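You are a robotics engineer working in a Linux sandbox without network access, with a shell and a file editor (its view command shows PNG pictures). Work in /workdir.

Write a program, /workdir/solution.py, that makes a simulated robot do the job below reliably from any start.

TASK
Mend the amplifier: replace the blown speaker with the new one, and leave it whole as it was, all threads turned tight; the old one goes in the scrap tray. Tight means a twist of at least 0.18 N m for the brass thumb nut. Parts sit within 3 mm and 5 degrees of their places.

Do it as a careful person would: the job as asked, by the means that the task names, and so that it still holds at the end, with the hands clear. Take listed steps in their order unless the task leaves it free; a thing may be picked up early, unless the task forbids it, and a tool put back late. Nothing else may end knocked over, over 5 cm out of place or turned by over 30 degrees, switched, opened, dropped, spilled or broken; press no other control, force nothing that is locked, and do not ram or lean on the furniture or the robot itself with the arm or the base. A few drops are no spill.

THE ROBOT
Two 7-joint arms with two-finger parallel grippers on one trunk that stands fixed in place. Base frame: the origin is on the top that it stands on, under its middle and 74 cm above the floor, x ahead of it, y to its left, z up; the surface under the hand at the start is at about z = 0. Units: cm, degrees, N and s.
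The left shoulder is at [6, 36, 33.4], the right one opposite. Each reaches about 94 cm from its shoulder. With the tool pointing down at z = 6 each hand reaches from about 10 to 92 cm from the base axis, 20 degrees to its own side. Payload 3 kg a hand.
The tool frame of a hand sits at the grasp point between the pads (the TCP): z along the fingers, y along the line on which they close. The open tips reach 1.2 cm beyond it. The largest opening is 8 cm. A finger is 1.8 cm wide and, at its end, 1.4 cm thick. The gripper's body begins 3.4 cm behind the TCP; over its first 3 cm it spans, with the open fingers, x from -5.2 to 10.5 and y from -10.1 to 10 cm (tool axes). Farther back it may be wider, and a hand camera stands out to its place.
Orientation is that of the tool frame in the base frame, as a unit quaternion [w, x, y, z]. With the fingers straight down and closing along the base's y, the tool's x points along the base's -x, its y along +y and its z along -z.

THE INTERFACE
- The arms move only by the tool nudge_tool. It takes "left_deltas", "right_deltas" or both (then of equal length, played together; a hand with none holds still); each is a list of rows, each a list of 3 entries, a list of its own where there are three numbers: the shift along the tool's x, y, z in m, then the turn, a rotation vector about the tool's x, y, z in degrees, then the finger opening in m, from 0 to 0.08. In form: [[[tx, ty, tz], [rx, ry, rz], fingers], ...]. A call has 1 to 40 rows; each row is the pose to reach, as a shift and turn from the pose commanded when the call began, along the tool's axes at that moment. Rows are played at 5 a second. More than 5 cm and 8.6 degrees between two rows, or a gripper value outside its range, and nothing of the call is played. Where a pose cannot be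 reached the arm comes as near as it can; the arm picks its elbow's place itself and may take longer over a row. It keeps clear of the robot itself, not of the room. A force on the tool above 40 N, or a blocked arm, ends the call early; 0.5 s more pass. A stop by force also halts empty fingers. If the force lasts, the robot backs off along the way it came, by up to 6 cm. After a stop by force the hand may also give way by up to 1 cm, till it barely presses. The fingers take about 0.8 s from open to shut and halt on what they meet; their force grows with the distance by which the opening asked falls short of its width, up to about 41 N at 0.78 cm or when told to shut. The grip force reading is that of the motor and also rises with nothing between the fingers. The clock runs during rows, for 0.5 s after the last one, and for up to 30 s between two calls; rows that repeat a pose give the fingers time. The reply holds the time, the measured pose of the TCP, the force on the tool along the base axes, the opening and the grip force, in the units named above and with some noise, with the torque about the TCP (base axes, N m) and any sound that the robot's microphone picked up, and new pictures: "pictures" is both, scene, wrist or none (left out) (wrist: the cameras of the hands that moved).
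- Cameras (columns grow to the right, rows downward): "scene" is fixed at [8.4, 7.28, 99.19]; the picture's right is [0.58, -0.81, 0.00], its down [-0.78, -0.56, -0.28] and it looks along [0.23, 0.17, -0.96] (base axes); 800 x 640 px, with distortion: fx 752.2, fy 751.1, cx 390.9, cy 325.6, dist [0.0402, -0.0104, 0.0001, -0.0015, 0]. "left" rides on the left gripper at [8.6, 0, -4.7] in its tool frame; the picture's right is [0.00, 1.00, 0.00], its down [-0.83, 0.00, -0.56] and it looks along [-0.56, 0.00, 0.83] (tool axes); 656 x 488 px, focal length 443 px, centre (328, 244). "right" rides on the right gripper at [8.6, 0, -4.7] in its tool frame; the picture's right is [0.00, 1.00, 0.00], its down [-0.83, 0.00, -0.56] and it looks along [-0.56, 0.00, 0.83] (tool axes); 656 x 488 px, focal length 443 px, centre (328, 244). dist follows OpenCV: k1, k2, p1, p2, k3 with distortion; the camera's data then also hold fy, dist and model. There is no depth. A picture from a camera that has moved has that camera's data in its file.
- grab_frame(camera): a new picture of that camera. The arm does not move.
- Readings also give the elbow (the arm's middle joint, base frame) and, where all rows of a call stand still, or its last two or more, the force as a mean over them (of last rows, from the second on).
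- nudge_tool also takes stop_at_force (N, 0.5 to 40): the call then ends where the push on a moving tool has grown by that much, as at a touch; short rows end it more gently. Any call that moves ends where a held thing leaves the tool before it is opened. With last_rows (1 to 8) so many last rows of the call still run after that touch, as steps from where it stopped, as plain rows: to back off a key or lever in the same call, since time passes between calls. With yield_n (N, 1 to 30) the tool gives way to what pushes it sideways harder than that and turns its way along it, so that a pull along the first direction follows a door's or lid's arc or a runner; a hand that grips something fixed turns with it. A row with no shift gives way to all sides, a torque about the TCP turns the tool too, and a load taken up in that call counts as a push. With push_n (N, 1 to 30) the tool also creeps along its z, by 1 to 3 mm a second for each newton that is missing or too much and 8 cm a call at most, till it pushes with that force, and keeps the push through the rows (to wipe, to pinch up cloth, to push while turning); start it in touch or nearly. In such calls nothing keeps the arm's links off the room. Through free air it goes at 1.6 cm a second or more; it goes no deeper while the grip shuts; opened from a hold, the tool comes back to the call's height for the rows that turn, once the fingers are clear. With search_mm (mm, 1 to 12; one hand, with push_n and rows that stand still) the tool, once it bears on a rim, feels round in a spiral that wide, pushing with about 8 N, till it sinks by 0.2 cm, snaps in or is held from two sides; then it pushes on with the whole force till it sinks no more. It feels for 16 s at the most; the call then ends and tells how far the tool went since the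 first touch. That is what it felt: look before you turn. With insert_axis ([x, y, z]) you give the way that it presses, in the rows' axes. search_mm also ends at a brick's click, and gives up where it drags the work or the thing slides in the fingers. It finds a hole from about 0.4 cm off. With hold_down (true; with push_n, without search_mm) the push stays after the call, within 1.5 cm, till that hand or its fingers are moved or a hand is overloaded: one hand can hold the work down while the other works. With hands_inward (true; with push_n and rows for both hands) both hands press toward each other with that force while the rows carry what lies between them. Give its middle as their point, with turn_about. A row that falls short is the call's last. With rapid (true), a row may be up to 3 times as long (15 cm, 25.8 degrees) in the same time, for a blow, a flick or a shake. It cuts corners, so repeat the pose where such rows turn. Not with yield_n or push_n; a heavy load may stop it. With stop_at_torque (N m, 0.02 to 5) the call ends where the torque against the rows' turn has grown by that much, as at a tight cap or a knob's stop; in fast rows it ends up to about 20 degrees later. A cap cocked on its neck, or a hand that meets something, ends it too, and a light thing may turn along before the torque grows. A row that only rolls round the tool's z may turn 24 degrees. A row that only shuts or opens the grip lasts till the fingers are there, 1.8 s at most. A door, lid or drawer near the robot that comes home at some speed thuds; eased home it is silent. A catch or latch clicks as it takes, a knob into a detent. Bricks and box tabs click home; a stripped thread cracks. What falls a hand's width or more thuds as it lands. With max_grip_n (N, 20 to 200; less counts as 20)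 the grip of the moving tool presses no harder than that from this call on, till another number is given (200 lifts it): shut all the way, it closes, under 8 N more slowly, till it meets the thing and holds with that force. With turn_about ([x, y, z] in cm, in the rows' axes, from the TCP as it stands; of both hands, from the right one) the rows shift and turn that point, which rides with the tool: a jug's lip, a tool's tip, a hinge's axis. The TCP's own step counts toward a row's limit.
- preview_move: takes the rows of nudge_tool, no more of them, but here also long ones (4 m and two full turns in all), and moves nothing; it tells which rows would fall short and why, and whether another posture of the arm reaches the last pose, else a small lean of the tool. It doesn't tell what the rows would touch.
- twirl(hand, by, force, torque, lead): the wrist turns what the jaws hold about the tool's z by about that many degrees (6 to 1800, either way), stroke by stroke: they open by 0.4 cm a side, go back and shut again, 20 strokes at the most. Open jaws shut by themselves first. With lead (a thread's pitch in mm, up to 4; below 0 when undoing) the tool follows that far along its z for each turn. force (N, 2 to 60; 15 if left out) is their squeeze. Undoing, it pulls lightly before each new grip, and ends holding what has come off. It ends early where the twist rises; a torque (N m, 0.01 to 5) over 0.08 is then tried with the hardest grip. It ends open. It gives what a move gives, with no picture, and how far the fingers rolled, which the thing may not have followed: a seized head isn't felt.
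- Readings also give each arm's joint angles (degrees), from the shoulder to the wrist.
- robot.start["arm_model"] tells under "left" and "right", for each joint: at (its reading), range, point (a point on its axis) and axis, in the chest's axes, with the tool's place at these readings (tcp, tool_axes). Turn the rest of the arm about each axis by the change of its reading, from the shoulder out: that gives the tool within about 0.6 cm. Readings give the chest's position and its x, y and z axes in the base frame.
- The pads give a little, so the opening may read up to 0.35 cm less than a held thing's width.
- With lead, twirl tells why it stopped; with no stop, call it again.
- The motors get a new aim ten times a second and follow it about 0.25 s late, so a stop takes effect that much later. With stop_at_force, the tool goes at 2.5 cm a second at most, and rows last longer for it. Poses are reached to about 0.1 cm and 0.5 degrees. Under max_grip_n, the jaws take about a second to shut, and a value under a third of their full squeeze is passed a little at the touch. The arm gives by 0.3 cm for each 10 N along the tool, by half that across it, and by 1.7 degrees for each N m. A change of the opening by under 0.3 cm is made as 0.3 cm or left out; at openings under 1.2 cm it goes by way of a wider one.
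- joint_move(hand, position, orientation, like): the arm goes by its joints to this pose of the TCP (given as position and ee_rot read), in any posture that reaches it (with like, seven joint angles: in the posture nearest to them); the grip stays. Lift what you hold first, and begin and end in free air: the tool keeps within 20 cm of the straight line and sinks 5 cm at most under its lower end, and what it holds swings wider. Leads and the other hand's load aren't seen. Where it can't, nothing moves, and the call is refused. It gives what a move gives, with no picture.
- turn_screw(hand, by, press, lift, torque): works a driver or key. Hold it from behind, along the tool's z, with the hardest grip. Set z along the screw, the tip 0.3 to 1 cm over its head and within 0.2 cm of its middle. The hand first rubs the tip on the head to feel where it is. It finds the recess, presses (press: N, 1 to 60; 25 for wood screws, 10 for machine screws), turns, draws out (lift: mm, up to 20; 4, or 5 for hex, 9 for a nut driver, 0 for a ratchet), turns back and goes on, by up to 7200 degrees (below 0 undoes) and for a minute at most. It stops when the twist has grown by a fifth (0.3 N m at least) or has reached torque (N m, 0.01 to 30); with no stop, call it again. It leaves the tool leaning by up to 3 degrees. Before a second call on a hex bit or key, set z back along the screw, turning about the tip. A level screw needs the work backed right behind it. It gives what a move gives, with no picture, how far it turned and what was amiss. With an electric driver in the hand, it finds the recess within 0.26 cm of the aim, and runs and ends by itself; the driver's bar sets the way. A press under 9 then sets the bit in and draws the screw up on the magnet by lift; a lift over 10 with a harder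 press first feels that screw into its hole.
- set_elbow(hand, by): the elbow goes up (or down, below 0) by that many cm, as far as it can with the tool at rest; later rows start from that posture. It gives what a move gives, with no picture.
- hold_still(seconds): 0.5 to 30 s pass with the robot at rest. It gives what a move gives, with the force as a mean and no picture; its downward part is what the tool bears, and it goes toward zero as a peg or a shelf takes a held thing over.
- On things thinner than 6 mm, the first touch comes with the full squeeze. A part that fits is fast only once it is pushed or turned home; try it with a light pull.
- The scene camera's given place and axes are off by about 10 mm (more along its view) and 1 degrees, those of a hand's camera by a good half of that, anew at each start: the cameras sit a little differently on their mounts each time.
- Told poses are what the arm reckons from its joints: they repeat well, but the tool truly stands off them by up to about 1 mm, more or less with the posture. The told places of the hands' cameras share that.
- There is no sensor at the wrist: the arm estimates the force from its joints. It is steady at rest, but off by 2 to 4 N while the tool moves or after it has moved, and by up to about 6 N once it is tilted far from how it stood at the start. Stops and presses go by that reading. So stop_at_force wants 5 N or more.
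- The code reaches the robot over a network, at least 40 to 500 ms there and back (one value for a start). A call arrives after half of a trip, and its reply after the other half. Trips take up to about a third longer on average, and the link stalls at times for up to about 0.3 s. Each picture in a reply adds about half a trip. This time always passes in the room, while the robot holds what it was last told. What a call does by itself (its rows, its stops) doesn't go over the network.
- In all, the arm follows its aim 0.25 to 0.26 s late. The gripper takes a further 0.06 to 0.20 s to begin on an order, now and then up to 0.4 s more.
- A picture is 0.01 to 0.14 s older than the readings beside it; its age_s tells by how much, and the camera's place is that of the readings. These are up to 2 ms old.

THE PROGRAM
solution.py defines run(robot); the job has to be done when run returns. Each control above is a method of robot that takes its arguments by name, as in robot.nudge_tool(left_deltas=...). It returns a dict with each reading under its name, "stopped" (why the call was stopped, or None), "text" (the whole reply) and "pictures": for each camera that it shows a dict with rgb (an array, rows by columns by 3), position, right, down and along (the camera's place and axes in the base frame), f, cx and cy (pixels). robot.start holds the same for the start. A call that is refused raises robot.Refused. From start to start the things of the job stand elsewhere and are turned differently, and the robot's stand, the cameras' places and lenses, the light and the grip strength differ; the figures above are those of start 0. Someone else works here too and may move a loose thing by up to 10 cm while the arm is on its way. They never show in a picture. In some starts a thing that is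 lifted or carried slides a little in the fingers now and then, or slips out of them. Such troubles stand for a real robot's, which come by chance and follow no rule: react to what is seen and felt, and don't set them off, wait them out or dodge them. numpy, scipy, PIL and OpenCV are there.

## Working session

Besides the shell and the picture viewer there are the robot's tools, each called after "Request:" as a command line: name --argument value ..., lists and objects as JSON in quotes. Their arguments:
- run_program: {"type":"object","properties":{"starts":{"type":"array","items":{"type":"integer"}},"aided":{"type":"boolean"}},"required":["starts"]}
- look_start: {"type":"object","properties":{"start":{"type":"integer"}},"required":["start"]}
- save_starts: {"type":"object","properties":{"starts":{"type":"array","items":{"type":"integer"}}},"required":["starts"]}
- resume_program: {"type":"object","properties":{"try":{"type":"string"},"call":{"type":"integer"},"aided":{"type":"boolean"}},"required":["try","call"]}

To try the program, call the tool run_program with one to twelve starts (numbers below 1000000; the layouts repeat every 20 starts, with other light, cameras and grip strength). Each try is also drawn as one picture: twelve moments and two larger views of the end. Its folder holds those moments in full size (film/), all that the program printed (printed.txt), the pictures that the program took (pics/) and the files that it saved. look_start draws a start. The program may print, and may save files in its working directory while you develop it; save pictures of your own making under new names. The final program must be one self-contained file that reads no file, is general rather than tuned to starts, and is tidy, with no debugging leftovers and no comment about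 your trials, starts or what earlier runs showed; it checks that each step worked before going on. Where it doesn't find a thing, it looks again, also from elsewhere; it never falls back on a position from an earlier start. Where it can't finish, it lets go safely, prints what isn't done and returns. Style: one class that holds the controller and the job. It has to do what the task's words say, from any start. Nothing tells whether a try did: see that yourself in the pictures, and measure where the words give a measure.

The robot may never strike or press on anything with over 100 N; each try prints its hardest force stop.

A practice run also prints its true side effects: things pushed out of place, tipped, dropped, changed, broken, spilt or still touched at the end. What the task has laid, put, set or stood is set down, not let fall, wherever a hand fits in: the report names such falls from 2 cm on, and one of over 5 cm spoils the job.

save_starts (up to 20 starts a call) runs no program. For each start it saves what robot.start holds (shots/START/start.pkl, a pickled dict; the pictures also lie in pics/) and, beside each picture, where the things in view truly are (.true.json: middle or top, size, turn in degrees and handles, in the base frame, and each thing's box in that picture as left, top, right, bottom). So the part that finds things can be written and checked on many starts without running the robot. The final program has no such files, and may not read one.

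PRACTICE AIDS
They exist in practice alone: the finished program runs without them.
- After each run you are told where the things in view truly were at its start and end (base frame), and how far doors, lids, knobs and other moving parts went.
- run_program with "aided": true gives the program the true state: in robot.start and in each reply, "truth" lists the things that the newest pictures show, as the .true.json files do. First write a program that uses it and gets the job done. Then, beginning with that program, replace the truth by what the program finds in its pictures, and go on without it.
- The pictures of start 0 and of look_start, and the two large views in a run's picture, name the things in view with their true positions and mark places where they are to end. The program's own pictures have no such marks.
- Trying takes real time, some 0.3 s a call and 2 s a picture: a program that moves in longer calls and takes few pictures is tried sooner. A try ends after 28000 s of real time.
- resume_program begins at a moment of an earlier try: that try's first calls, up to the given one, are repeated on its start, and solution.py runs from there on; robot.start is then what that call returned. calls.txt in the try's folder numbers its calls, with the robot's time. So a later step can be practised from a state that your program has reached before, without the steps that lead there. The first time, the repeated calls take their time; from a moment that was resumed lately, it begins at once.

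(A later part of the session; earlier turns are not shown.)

View /workdir/out/m0.jpg

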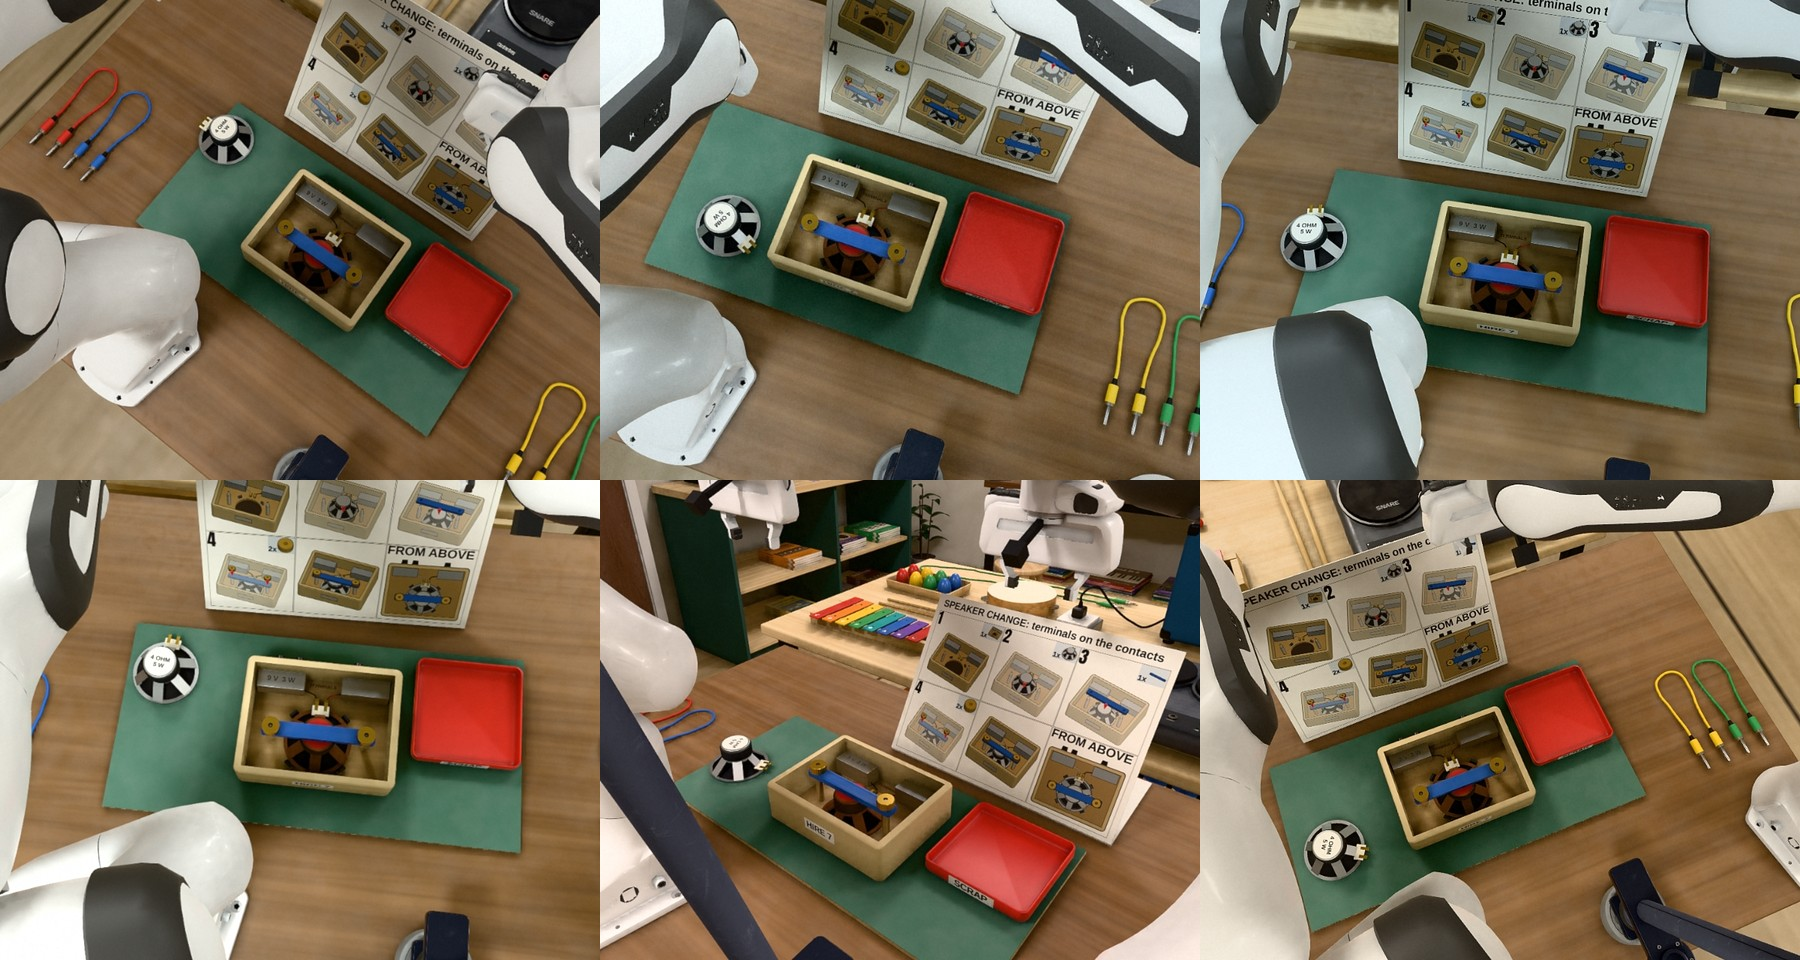

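View /workdir/out/m1.jpg

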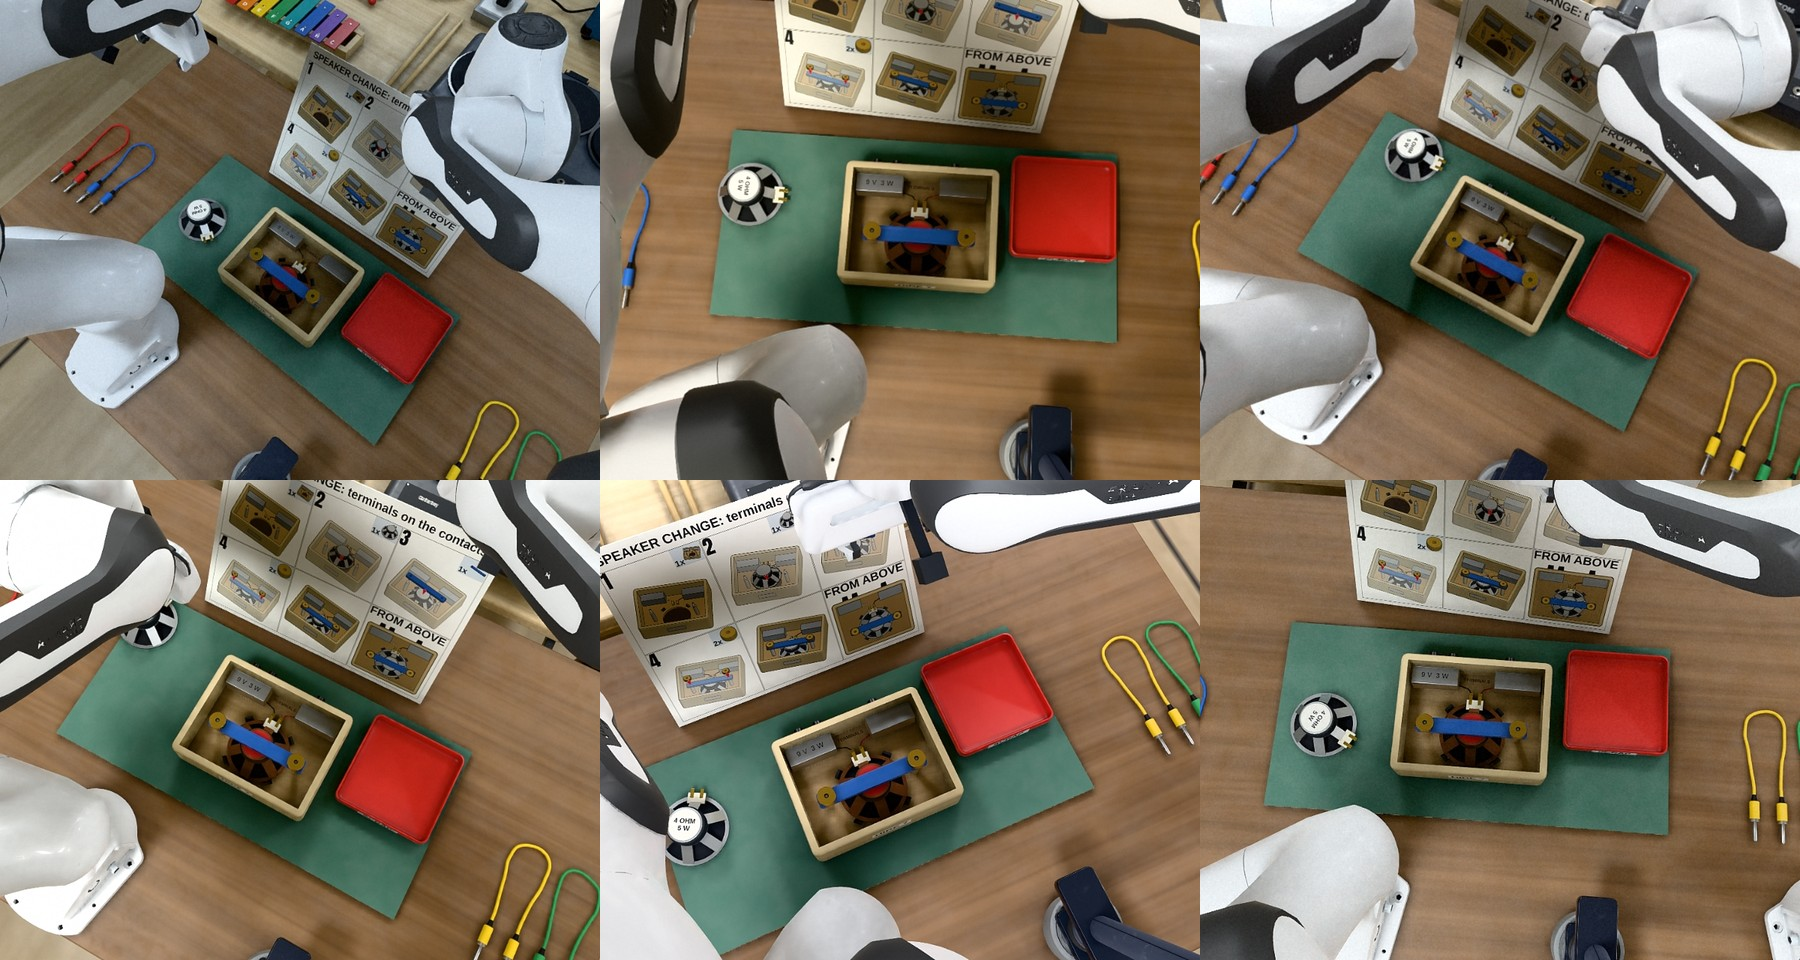

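View /workdir/out/m2.jpg

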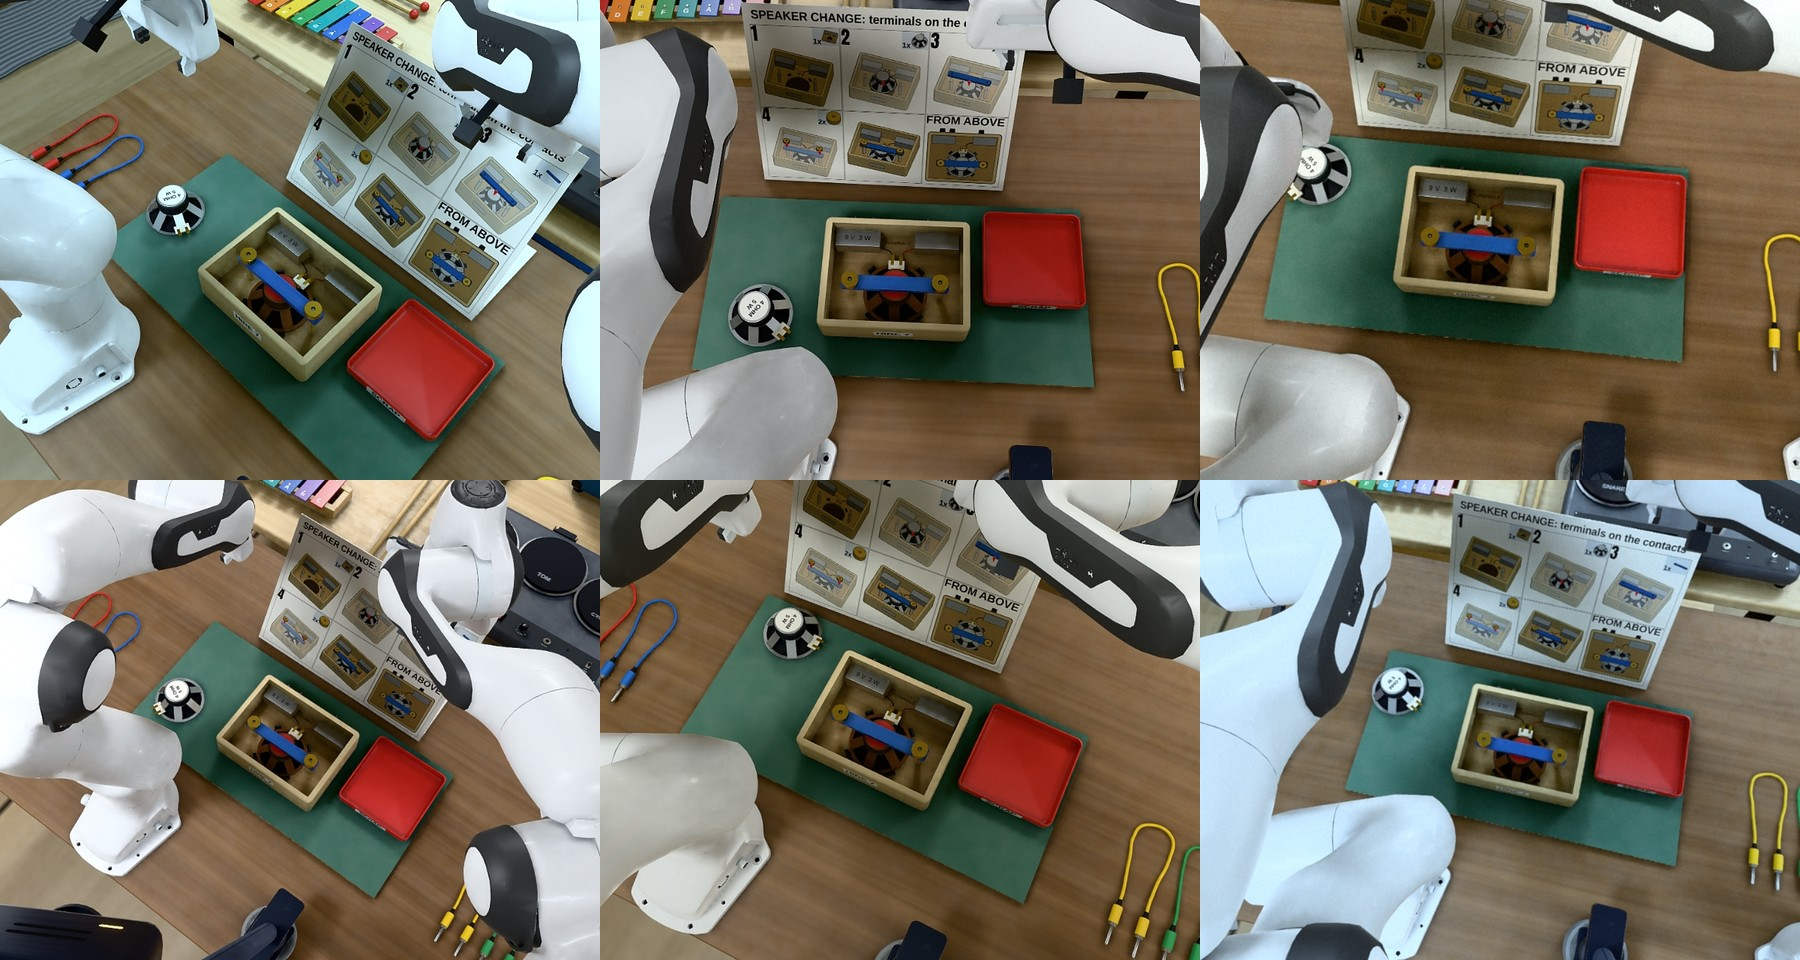

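```bash
cd /workdir; cat > tools/base.py <<'E'
import numpy as np, cv2, pickle
from scipy.spatial.transform import Rotation as Rot

def down(yaw, tilt=0.0):
    return Rot.from_euler('z', yaw, degrees=True) * Rot.from_quat([0, 1, 0, 0]) * Rot.from_euler('y', tilt, degrees=True)

class B:
    def __init__(s, robot):
        s.r = robot; s.last = robot.start; s.n = 0
        s.gap = {h: min(8.0, s.last[h + '_finger_gap']) for h in ('left', 'right')}
    def pose(s, h='left'):
        q = s.last[h + '_ee_rot']
        return np.array(s.last[h + '_position'], float), Rot.from_quat([q[1], q[2], q[3], q[0]])
    def rep(s, tag, h='left'):
        l = s.last
        print(tag, 't', l['clock'], 'p', l[h + '_position'], 'q', l[h + '_ee_rot'], 'F', l[h + '_contact_force'], 'M', l[h + '_moment'], 'gap', l[h + '_finger_gap'], 'g', l[h + '_grasp_force'], 'j', l[h + '_joint angles'], 'stop', l['stopped'])
    def move(s, p=None, R=None, gap=None, h='left', step=3.0, astep=8.0, hold=0, **kw):
        if gap is not None: s.gap[h] = gap
        while True:
            p0, R0 = s.pose(h)
            if p is None: p = p0
            if R is None: R = R0
            d = R0.inv().apply(np.array(p, float) - p0); rv = (R0.inv() * R).as_rotvec(degrees=True)
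            n = max(1, int(np.ceil(max(np.linalg.norm(d) / step, np.linalg.norm(rv) / astep))))
            rows = [[list(map(float, d * k / n / 100)), list(map(float, rv * k / n)), s.gap[h] / 100] for k in range(1, n + 1)]
            rows += [rows[-1]] * hold
            s.last = s.r.nudge_tool(**{h + '_deltas': rows[:40]}, **kw)
            if n <= 40 or s.last['stopped']: return s.last
    def pic(s, name, cam='left'):
        r = s.r.grab_frame(camera=cam)
        p = dict(r['pictures'][cam]); p['tcp'] = s.last['left_position']; p['q'] = s.last['left_ee_rot']; p['truth'] = r.get('truth')
        pickle.dump(p, open(f'v_{name}.pkl', 'wb'))
        cv2.imwrite(f'v_{name}.png', p['rgb'][..., ::-1])
        return r
    def look(s, target, dist, yaw, tilt, h='left'):
        R = down(yaw, tilt)
        along = R.apply([-0.5627, 0, 0.8267]); cam = np.array(target, float) - dist * along
        return s.move(cam - R.apply([8.6, 0, -4.7]), R, h=h)
E
cat tools/base.py > solution.py; cat >> solution.py <<'E'

def run(robot):
    b = B(robot)
    p, R = b.pose('right')
    b.move([p[0], p[1], 40], h='right'); b.rep('r', 'right')
    b.move([40, -40, 40], h='right'); b.rep('r', 'right')
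    print(b.last['text'])
    b.look([30, 19, 8], 32, 0, 34); b.rep('a'); r = b.pic('top32'); print(r['text']); print(r.keys()); print(r.get('truth'))
    b.look([30, 19, 8], 20, 0, 34); b.rep('a'); b.pic('top20')
    b.look([30, 19, 8], 18, 0, 0); b.rep('a'); b.pic('obl18')
    b.look([30, 25.8, 9], 13, 0, 0); b.rep('a'); b.pic('nut13')
    b.look([30, 19, 8], 20, -90, 0); b.rep('a'); b.pic('obl90')
    b.look([30, 19, 8], 20, -170, 0); b.rep('a'); b.pic('obl170')
    b.move([30, 25, 25], down(-80))
    b.move([35, 40, 25], down(0))
    b.look([39.3, 46.7, 4], 22, 0, 34); b.rep('a'); b.pic('sp_top')
    b.look([39.3, 46.7, 4], 17, 0, 0); b.rep('a'); b.pic('sp_obl')
    b.look([39.3, 46.7, 4], 17, -90, 0); b.rep('a'); b.pic('sp_obl90')
    b.pic('scene', 'scene')
E
```

```text
(no output)
```

Request:
run_program --starts '[0]' --aided true

```text
start 0: the program ran to its end; ended at 37 s after 23 calls; force stops 0; side effects: none; picture: runs/002_start0/film.png
truly, at the start (base frame, cm): new speaker middle [39.3, 47.1, 3.4], turned -1.0 degrees; clamp bar middle [30.0, 19.0, 7.6], turned -90.0 degrees; brass thumb nut middle [30.0, 25.8, 8.6], turned -90.0 degrees; brass thumb nut middle [30.0, 12.2, 8.6], turned -90.0 degrees; blown speaker middle [30.4, 19.0, 4.6], turned -90.0 degrees; scrap tray top [37.0, -3.2, 1.3], turned -90.0 degrees; speaker change leaflet middle [59.5, 20.1, 13.3], turned -90.0 degrees; scrap tray middle [37.0, -3.2, 2.0], turned -90.0 degrees; practice amplifier cabinet middle [32.6, 19.0, 4.9], turned -90.0 degrees; blue pedal lead middle [31.4, 65.3, 0.4]; amplifier work board middle [32.0, 19.0, 0.5], turned -90.0 degrees; red pedal lead middle [31.4, 73.7, 0.4]; blue patch plug middle [20.5, 63.2, 0.7],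 turned -90.0 degrees; blue patch plug middle [20.5, 67.4, 0.7], turned -90.0 degrees; drum pad set volume knob middle [81.1, -7.0, 8.4], turned to 0.0 degrees (shut 0.0, open 270.0); red patch plug middle [20.5, 71.6, 0.7], turned -90.0 degrees
truly, at the end (base frame, cm): new speaker middle [39.3, 47.1, 3.4], turned -1.0 degrees; clamp bar middle [30.0, 19.0, 7.6], turned -90.0 degrees; brass thumb nut middle [30.0, 25.8, 8.6], turned -90.0 degrees; brass thumb nut middle [30.0, 12.2, 8.6], turned -90.0 degrees; blown speaker middle [30.4, 19.0, 4.6], turned -90.0 degrees; scrap tray top [37.0, -3.2, 1.3], turned -90.0 degrees; practice amplifier cabinet middle [32.6, 19.0, 4.9], turned -90.0 degrees; amplifier work board middle [32.0, 19.0, 0.5], turned -90.0 degrees; speaker change leaflet middle [59.5, 20.1, 13.3], turned -90.0 degrees; green pedal lead middle [31.4, -35.7, 0.4]; yellow pedal lead middle [31.4, -27.3, 0.4]; green patch plug middle [20.5, -33.6, 0.7], turned -90.0 degrees; yellow patch plug middle [20.5, -29.4, 0.7], turned -90.0 degrees
truly, parts that move: drum pad set volume knob turns from 0 (shut) to 270 (open) degrees: 0 at the start, 0 to 0 on the way, 0 at the end
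0, 'tilt': 0, 'foot_top_z': [0.9, 9.0]}, {'name': 'amplifier work board', 'centre': [32.0, 19.0, 0.5], 'size': [62.0, 30.0, 0.9], 'yaw': -90.0, 'tilt': 0, 'foot_top_z': [0.0, 0.9]}, {'name': 'speaker change leaflet', 'centre': [59.5, 20.1, 13.3], 'size': [42.0, 19.3, 26.5], 'yaw': -90.0, 'tilt': 0, 'foot_top_z': [0.0, 26.5]}, {'name': 'scrap tray', 'centre': [37.0, -3.2, 2.0], 'size': [16.0, 16.0, 2.2], 'yaw': -90.0, 'tilt': 0, 'foot_top_z': [0.9, 3.1]}, {'name': 'green pedal lead', 'centre': [31.4, -35.7, 0.4], 'corners': [[24.0, -37.8, 0.7], [36.3, -38.2, 0.3], [37.0, -33.3, 0.3], [24.0, -33.6, 0.7]], 'top_z': 0.7}, {'name': 'yellow pedal lead', 'centre': [31.4, -27.3, 0.4], 'corners': [[24.0, -29.4, 0.7], [37.0, -29.7, 0.3], [36.9, -25.0, 0.3], [24.0, -25.2, 0.7]], 'top_z': 0.7}, {'name': 'green patch plug', 'centre': [20.5, -33.6, 0.7], 'size': [1.4, 1.4, 7.0], 'yaw': -90.0, 'tilt': 90, 'foot_top_z': [0.0, 1.4]}, {'name': 'yellow patch plug', 'centre': [20.5, -29.4, 0.7], 'size': [1.4, 1.4, 7.0], 'yaw': -90.0, 'tilt': 90, 'foot_top_z': [0.0, 1.4]}]
a t 10.7 p [34.48, 19.01, 19.29] q [-0.293, -0.001, 0.956, -0.002] F [-0.3, -0.3, -0.7] M [-0.02, -0.12, -0.01] gap 8.01 g 0.1 j [-10.7, -6.2, 34.5, 145.6, 17.0, 72.5, 12.9] stop None
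a t 12.8 p [28.49, 18.98, 18.16] q [0.002, -0.004, 1.0, -0.003] F [0.4, -0.4, 0.1] M [0.02, 0.18, 0.08] gap 8.01 g 0.2 j [3.5, -41.7, 45.2, 173.8, 41.2, 46.0, 9.7] stop None
a t 14.6 p [31.3, 25.8, 15.1] q [-0.002, 0.003, 1.0, 0.0] F [-1.7, -1.1, 0.2] M [-0.04, -0.37, 0.09] gap 8.01 g 0.1 j [-25.3, -47.6, 65.9, 173.6, 60.8, 50.7, -18.0] stop None
a t 18.1 p [30.0, 21.68, 19.8] q [0.0, 0.707, 0.707, 0.004] F [-2.0, 0.3, -1.3] M [0.06, -0.12, -0.06] gap 8.01 g 0.0 j [-6.2, -48.6, 48.2, 172.7, 43.5, 53.5, -89.2] stop None
a t 21.4 p [32.65, 19.46, 19.84] q [0.0, 0.996, 0.086, -0.002] F [-2.7, 0.2, 0.3] M [-0.19, -0.24, 0.12] gap 8.01 g 0.2 j [2.7, -33.5, 35.1, 168.5, 27.6, 43.5, -157.8] stop None
a t 29.9 p [43.77, 46.76, 17.29] q [-0.294, 0.001, 0.956, 0.005] F [-1.0, -0.7, -0.7] M [-0.03, -0.13, -0.05] gap 8.01 g 0.0 j [-123.2, -21.7, 109.9, 132.7, 10.2, 73.6, -24.0] stop None
a t 32.2 p [38.29, 46.7, 13.39] q [0.003, -0.004, 1.0, -0.003] F [0.6, 1.6, 0.7] M [-0.24, 0.1, 0.15] gap 8.01 g 0.0 j [-70.1, -18.1, 60.5, 165.3, 35.8, 28.1, -42.8] stop None
a t 35.8 p [39.29, 47.59, 13.34] q [-0.002, 0.71, 0.704, -0.001] F [-2.3, 0.3, 2.0] M [-0.05, -0.24, 0.12] gap 8.01 g 0.0 j [-57.5, -11.0, 42.7, 164.2, 17.4, 25.1, -121.7] stop None
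```

```bash
cd /workdir; ls runs/002_start0 runs/002_start0/*/; cut -c1-400 runs/002_start0/printed.txt | head -70; cat runs/002_start0/calls.txt | cut -c1-200
```

```text
runs/002_start0:
calls.txt
film
film.png
pics
printed.txt
solution.py
v_nut13.pkl
v_nut13.png
v_obl170.pkl
v_obl170.png
v_obl18.pkl
v_obl18.png
v_obl90.pkl
v_obl90.png
v_scene.pkl
v_scene.png
v_sp_obl.pkl
v_sp_obl.png
v_sp_obl90.pkl
v_sp_obl90.png
v_sp_top.pkl
v_sp_top.png
v_top20.pkl
v_top20.png
v_top32.pkl
v_top32.png

runs/002_start0/film/:
00_0s.png
01_5s.png
02_5s.png
03_11s.png
04_18s.png
05_25s.png
06_25s.png
07_30s.png
08_36s.png
09_36s.png
10_36s.png
11_37s.png

runs/002_start0/pics/:
000_left.json
000_left.png
000_right.json
000_right.png
000_scene.json
000_scene.png
005_left.json
005_left.png
008_left.json
008_left.png
010_left.json
010_left.png
012_left.json
012_left.png
015_left.json
015_left.png
017_left.json
017_left.png
022_left.json
022_left.png
025_left.json
025_left.png
028_left.json
028_left.png
029_scene.json
029_scene.png
r t 1.3 p [48.45, 1.49, 39.98] q [0.0, 0.0, 1.0, 0.0] F [0.8, 0.4, 0.6] M [-0.25, 0.03, -0.05] gap 8.01 g 0.0 j [36.4, 1.0, 5.1, 107.3, -0.1, 71.7, 41.5] stop None
r t 5.0 p [39.97, -39.97, 40.02] q [0.0, -0.001, 1.0, 0.002] F [-0.7, 1.2, 2.1] M [-0.21, -0.1, -0.08] gap 8.01 g 0.1 j [18.2, -42.5, -19.9, 144.7, -13.5, 76.3, 6.4] stop None
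clock: 5.0
left_position: [39.36, 57.59, 36.12]
left_ee_rot: [0.0, 0.0, 1.0, 0.0]
left_contact_force: [-0.4, 0.7, -0.3]
left_moment: [-0.06, -0.03, 0.07]
left_finger_gap: 8.01
left_grasp_force: 0.0
left_joint angles: [-31.0, -27.8, -1.8, 142.2, -0.9, 65.6, -32.1]
left_elbow: [-0.5, 32.4, 65.19]
right_position: [39.97, -39.97, 40.02]
right_ee_rot: [0.0, -0.001, 1.0, 0.002]
right_contact_force: [-0.7, 1.2, 2.1]
right_moment: [-0.21, -0.1, -0.08]
right_finger_gap: 8.01
right_grasp_force: 0.1
right_joint angles: [18.2, -42.5, -19.9, 144.7, -13.5, 76.3, 6.4]
right_elbow: [-8.0, -43.49, 62.01]
right joints allow a turn about the tool's z of: [190.0, -260.0]
chest position: [-0.01, -0.0, 33.39]
chest axes: [[1.0, 0.0, 0.0], [0.0, 1.0, 0.0], [0.0, 0.0, 1.0]]
a t 8.7 p [34.33, 18.95, 31.29] q [-0.293, 0.002, 0.956, 0.003] F [-0.9, 1.6, -0.2] M [-0.07, -0.08, 0.04] gap 8.01 g 0.0 j [-10.7, -19.5, 31.7, 137.3, 18.9, 93.3, 11.6] stop None
taken
dict_keys(['stopped', 'text', 'taken', 'truth', 'pictures'])
[{'name': 'new speaker', 'centre': [39.3, 47.1, 3.4], 'size': [10.3, 11.1, 5.0], 'yaw': -1.0, 'tilt': 0, 'foot_top_z': [0.9, 5.9]}, {'name': 'clamp bar', 'centre': [30.0, 19.0, 7.6], 'size': [16.4, 2.2, 0.9], 'yaw': -90.0, 'tilt': 0, 'foot_top_z': [7.1, 8.0]}, {'name': 'brass thumb nut', 'centre': [30.0, 25.8, 8.6], 'size': [2.6, 2.6, 1.2], 'yaw': -90.0, 'tilt': 0, 'foot_top_z': [8.0, 9.2]}, {'nam
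a t 10.7 p [34.48, 19.01, 19.29] q [-0.293, -0.001, 0.956, -0.002] F [-0.3, -0.3, -0.7] M [-0.02, -0.12, -0.01] gap 8.01 g 0.1 j [-10.7, -6.2, 34.5, 145.6, 17.0, 72.5, 12.9] stop None
a t 12.8 p [28.49, 18.98, 18.16] q [0.002, -0.004, 1.0, -0.003] F [0.4, -0.4, 0.1] M [0.02, 0.18, 0.08] gap 8.01 g 0.2 j [3.5, -41.7, 45.2, 173.8, 41.2, 46.0, 9.7] stop None
a t 14.6 p [31.3, 25.8, 15.1] q [-0.002, 0.003, 1.0, 0.0] F [-1.7, -1.1, 0.2] M [-0.04, -0.37, 0.09] gap 8.01 g 0.1 j [-25.3, -47.6, 65.9, 173.6, 60.8, 50.7, -18.0] stop None
a t 18.1 p [30.0, 21.68, 19.8] q [0.0, 0.707, 0.707, 0.004] F [-2.0, 0.3, -1.3] M [0.06, -0.12, -0.06] gap 8.01 g 0.0 j [-6.2, -48.6, 48.2, 172.7, 43.5, 53.5, -89.2] stop None
a t 21.4 p [32.65, 19.46, 19.84] q [0.0, 0.996, 0.086, -0.002] F [-2.7, 0.2, 0.3] M [-0.19, -0.24, 0.12] gap 8.01 g 0.2 j [2.7, -33.5, 35.1, 168.5, 27.6, 43.5, -157.8] stop None
a t 29.9 p [43.77, 46.76, 17.29] q [-0.294, 0.001, 0.956, 0.005] F [-1.0, -0.7, -0.7] M [-0.03, -0.13, -0.05] gap 8.01 g 0.0 j [-123.2, -21.7, 109.9, 132.7, 10.2, 73.6, -24.0] stop None
a t 32.2 p [38.29, 46.7, 13.39] q [0.003, -0.004, 1.0, -0.003] F [0.6, 1.6, 0.7] M [-0.24, 0.1, 0.15] gap 8.01 g 0.0 j [-70.1, -18.1, 60.5, 165.3, 35.8, 28.1, -42.8] stop None
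a t 35.8 p [39.29, 47.59, 13.34] q [-0.002, 0.71, 0.704, -0.001] F [-2.3, 0.3, 2.0] M [-0.05, -0.24, 0.12] gap 8.01 g 0.0 j [-57.5, -11.0, 42.7, 164.2, 17.4, 25.1, -121.7] stop None
1 1.3 s nudge_tool
2 5.0 s nudge_tool
3 8.7 s nudge_tool
4 9.0 s grab_frame
5 10.7 s nudge_tool
6 10.9 s grab_frame
7 12.8 s nudge_tool
8 13.1 s grab_frame
9 14.6 s nudge_tool
10 14.8 s grab_frame
11 18.1 s nudge_tool
12 18.4 s grab_frame
13 21.4 s nudge_tool
14 21.7 s grab_frame
15 25.1 s nudge_tool
16 27.8 s nudge_tool
17 29.9 s nudge_tool
18 30.1 s grab_frame
19 32.2 s nudge_tool
20 32.4 s grab_frame
21 35.8 s nudge_tool
22 36.0 s grab_frame
23 36.4 s grab_frame
```

```bash
cd /workdir; cat > tools/mont.py <<'E'
import sys
from PIL import Image, ImageDraw
out=sys.argv[1]; cols=int(sys.argv[2]); sc=float(sys.argv[3]); fs=sys.argv[4:]
ims=[Image.open(f).convert('RGB') for f in fs]
w=int(max(i.width for i in ims)*sc); h=int(max(i.height for i in ims)*sc)
M=Image.new('RGB',(w*cols,h*((len(ims)+cols-1)//cols)))
for k,i in enumerate(ims):
    j=i.resize((int(i.width*sc),int(i.height*sc)),Image.LANCZOS)
    ImageDraw.Draw(j).text((3,3),'/'.join(fs[k].split('/')[-3:]),fill=(255,255,0))
    M.paste(j,(k%cols*w,k//cols*h))
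M.save(out,quality=92)
E
R=runs/002_start0; python3 tools/mont.py out/a.jpg 2 1.4 $R/v_top32.png $R/v_top20.png $R/v_obl18.png $R/v_nut13.png;  python3 tools/mont.py out/b.jpg 2 1.4 $R/v_obl90.png $R/v_obl170.png $R/v_sp_top.png $R/v_sp_obl90.png
```

```text
(no output)
```

View /workdir/out/a.jpg

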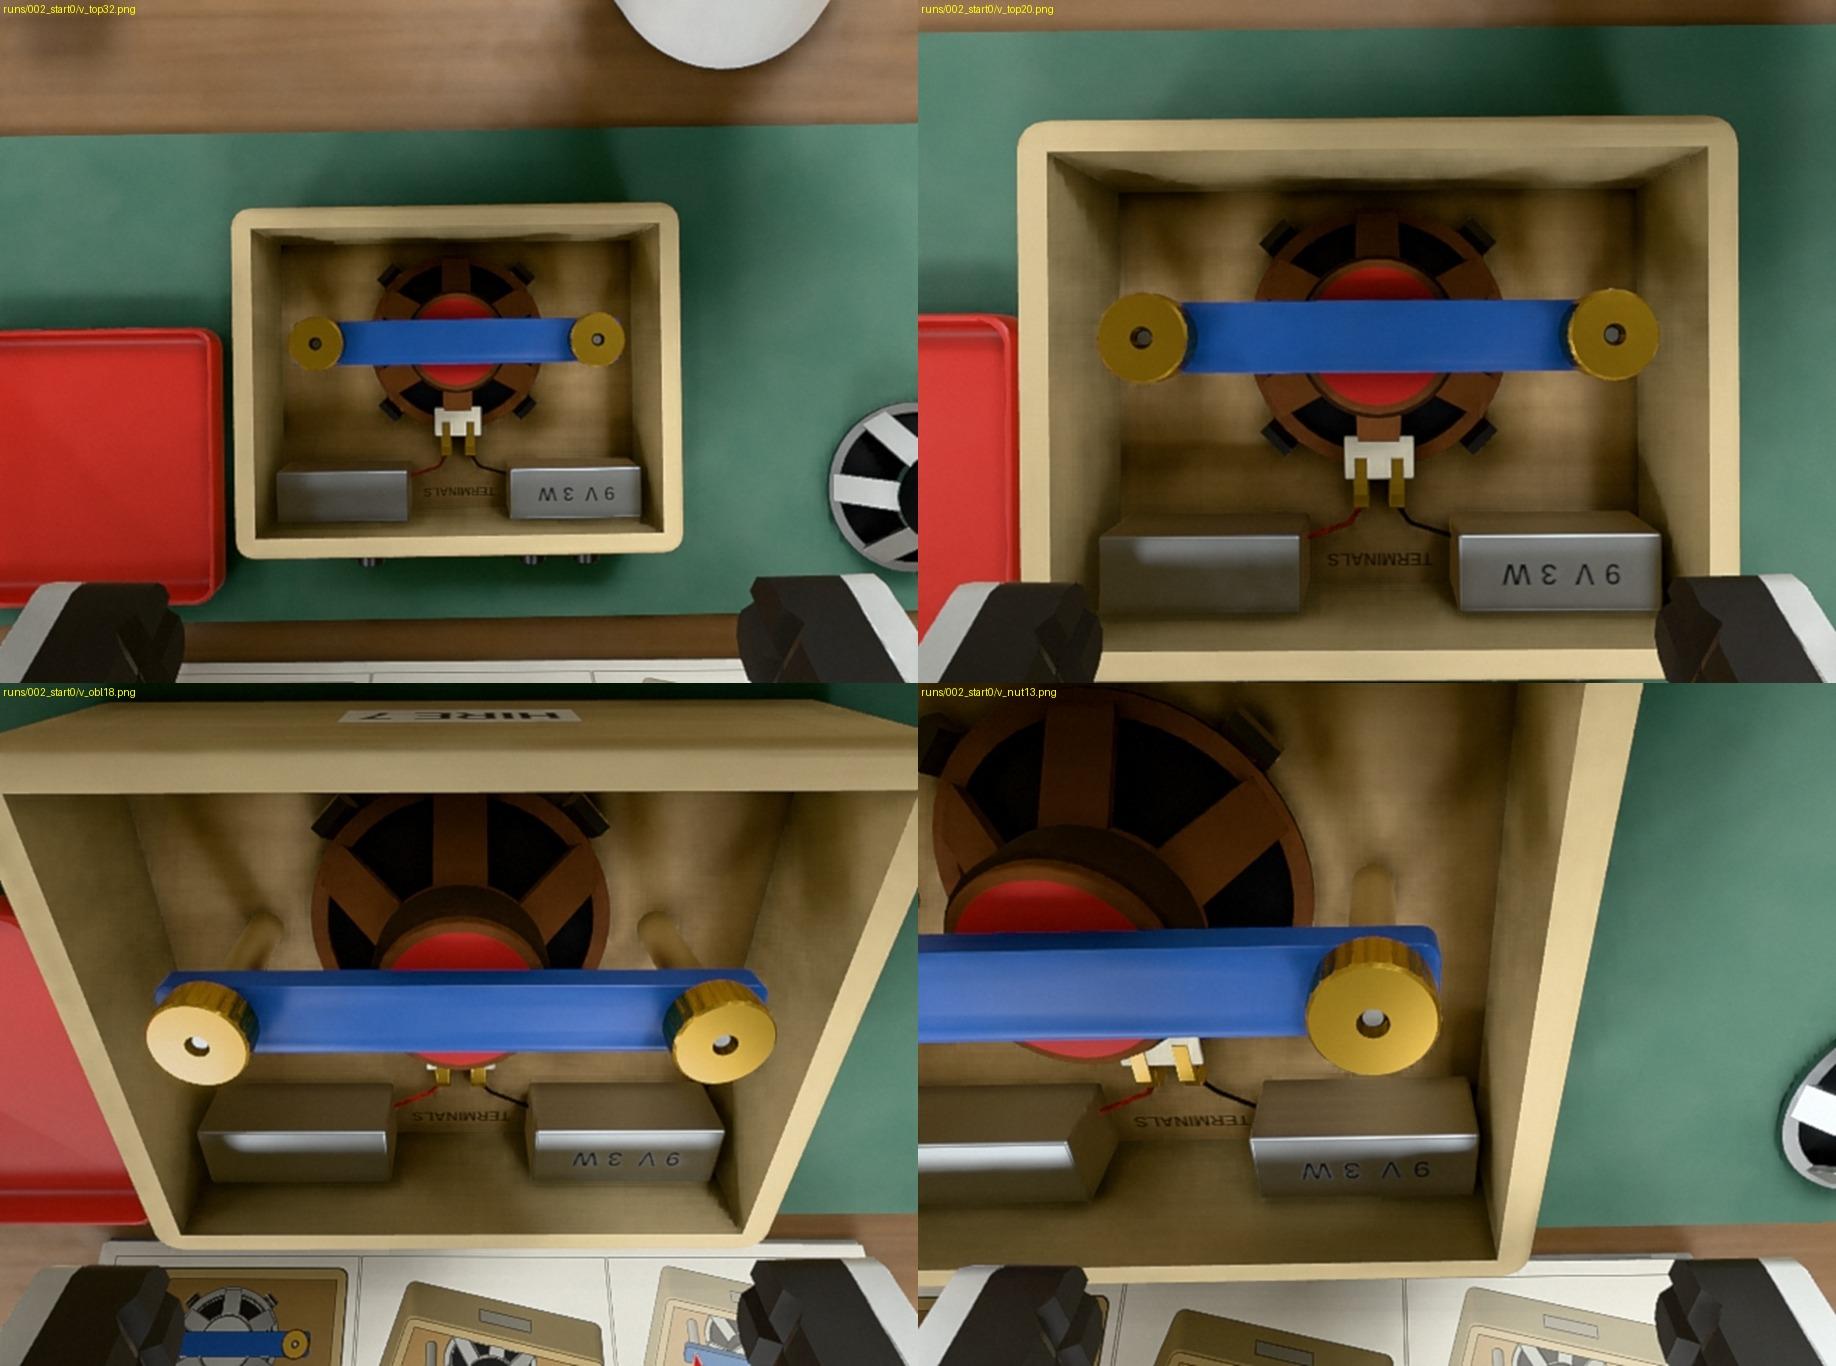

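View /workdir/out/b.jpg

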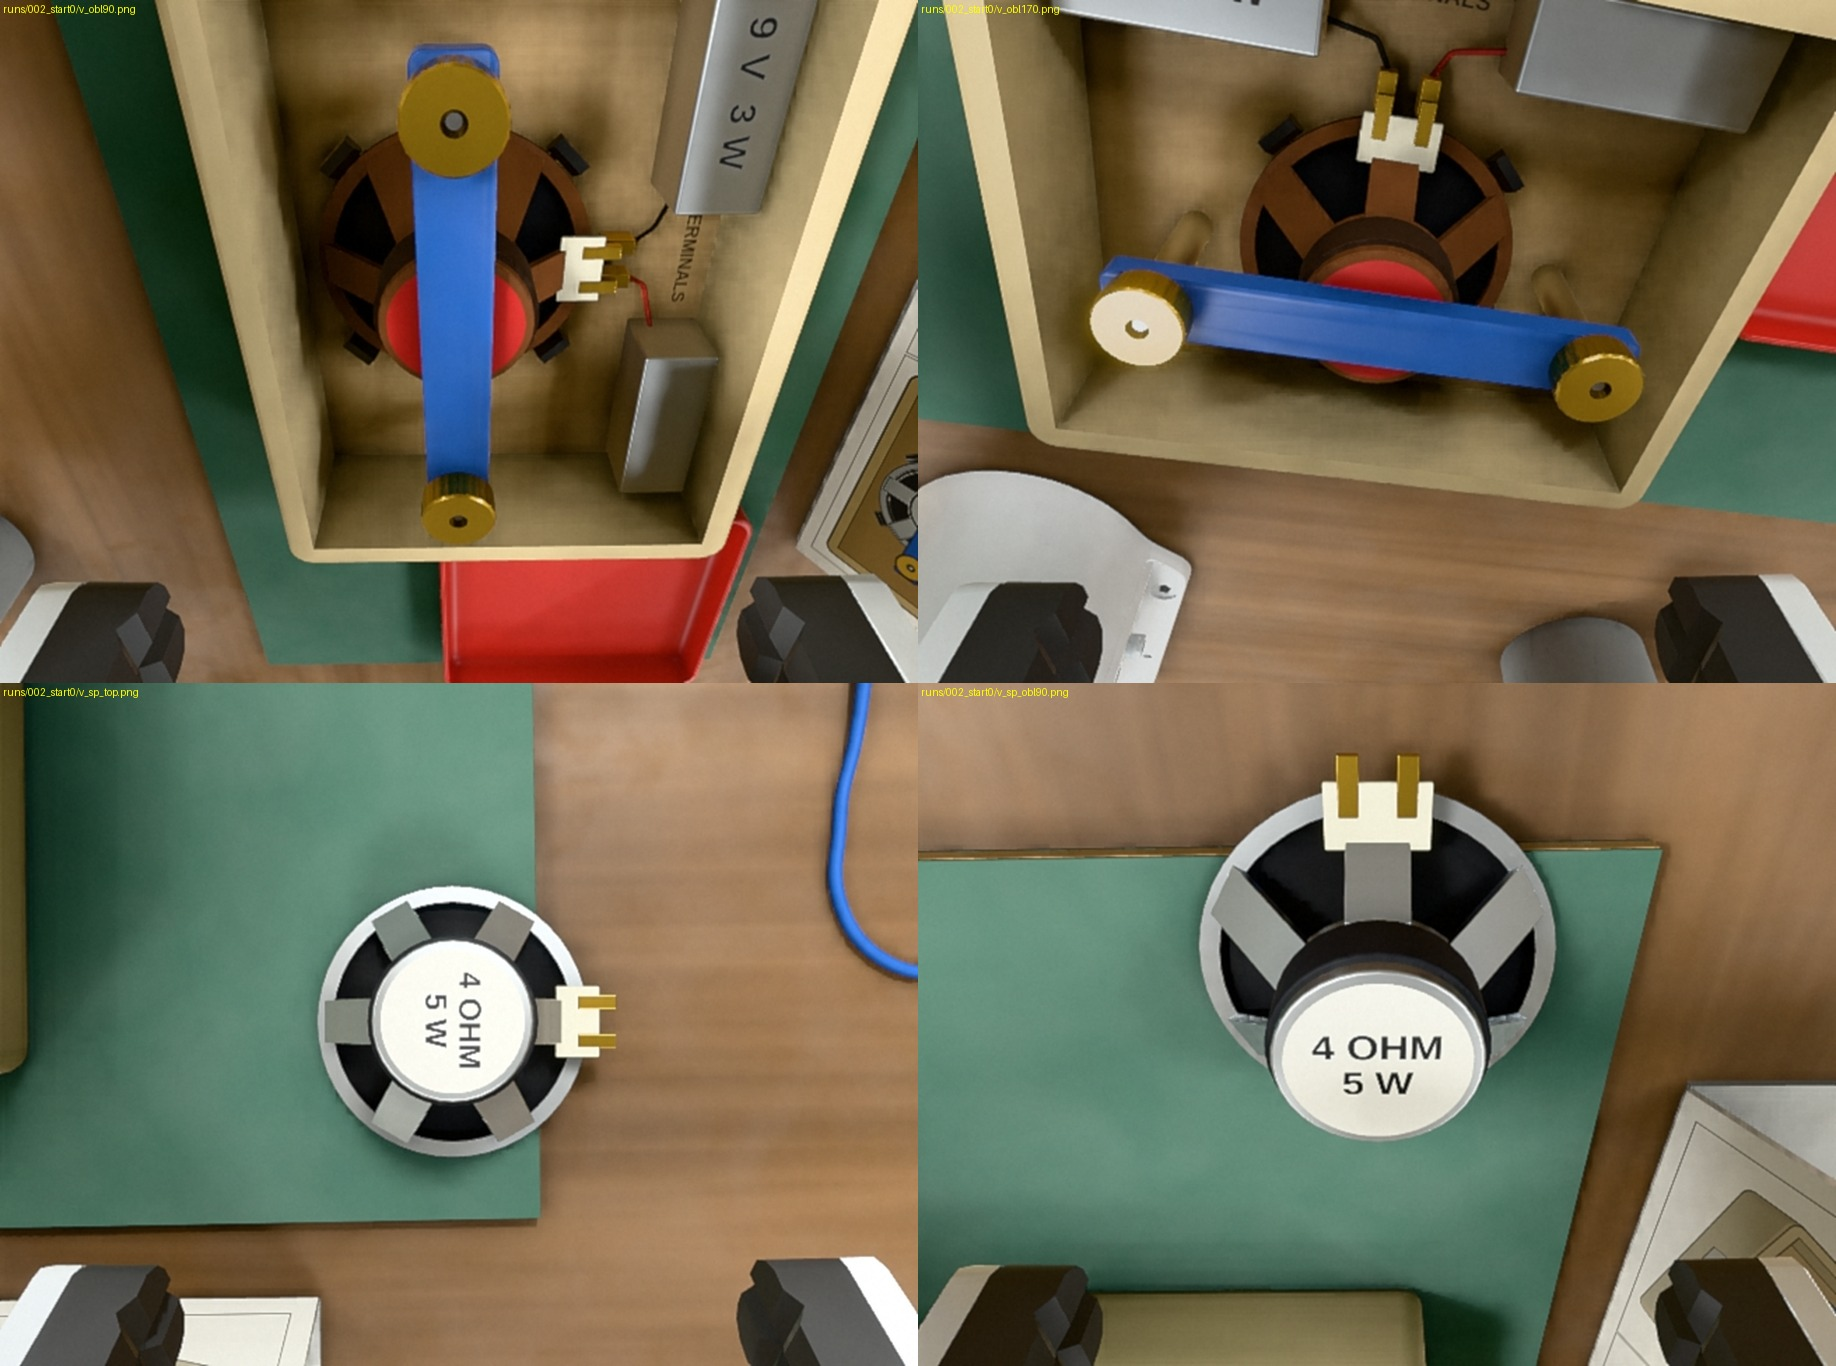

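```bash
cd /workdir; python3 - <<'E'
s=open('tools/base.py').read()
s=s.replace("p['tcp'] = s.last['left_position']; p['q'] = s.last['left_ee_rot']","hh = cam if cam != 'scene' else 'right'; p['tcp'] = s.last[hh + '_position']; p['q'] = s.last[hh + '_ee_rot']")
s=s.replace("h='left'","h='right'").replace("cam='left'","cam='right'")
s+='''    def truth(s, name, cam='scene'):
        r = s.r.grab_frame(camera=cam)
        t = [(t['centre'], t['yaw'], t['tilt']) for t in r['truth'] if t['name'] == name and 'centre' in t]
        print('  truth', name, t); return t
    def extra(s):
        print('   |', ' | '.join(l for l in s.last['text'].split('\\n') if not l.startswith(('left_', 'right_', 'chest', 'clock'))))
'''
open('tools/base.py','w').write(s)
E
cat tools/base.py > solution.py; cat >> solution.py <<'E'

def run(robot):
    b = B(robot)
    p, R = b.pose('right')
    b.move([p[0], p[1], 38]); 
    b.move([30, 62, 36], h='left')
    b.move([30, 12.2, 30], down(0))
    b.move([30, 12.2, 13], down(0), gap=3.6); b.rep('above'); b.move([30, 12.2, 13], down(0)); b.rep('above'); b.pic('above')
    b.move([30, 12.2, 9.4], down(0), step=1, stop_at_force=6); b.rep('at');b.move([30, 12.2, 9.4], down(0)); b.rep('at'); b.pic('at')
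    for i in range(8):
        b.last = robot.twirl(hand='right', by=-360, lead=-1.0); b.rep('tw'); b.extra(); b.truth('brass thumb nut', 'right')
        if b.last['right_finger_gap'] < 2.8: break
    b.pic('off')
E
```

```text
(no output)
```

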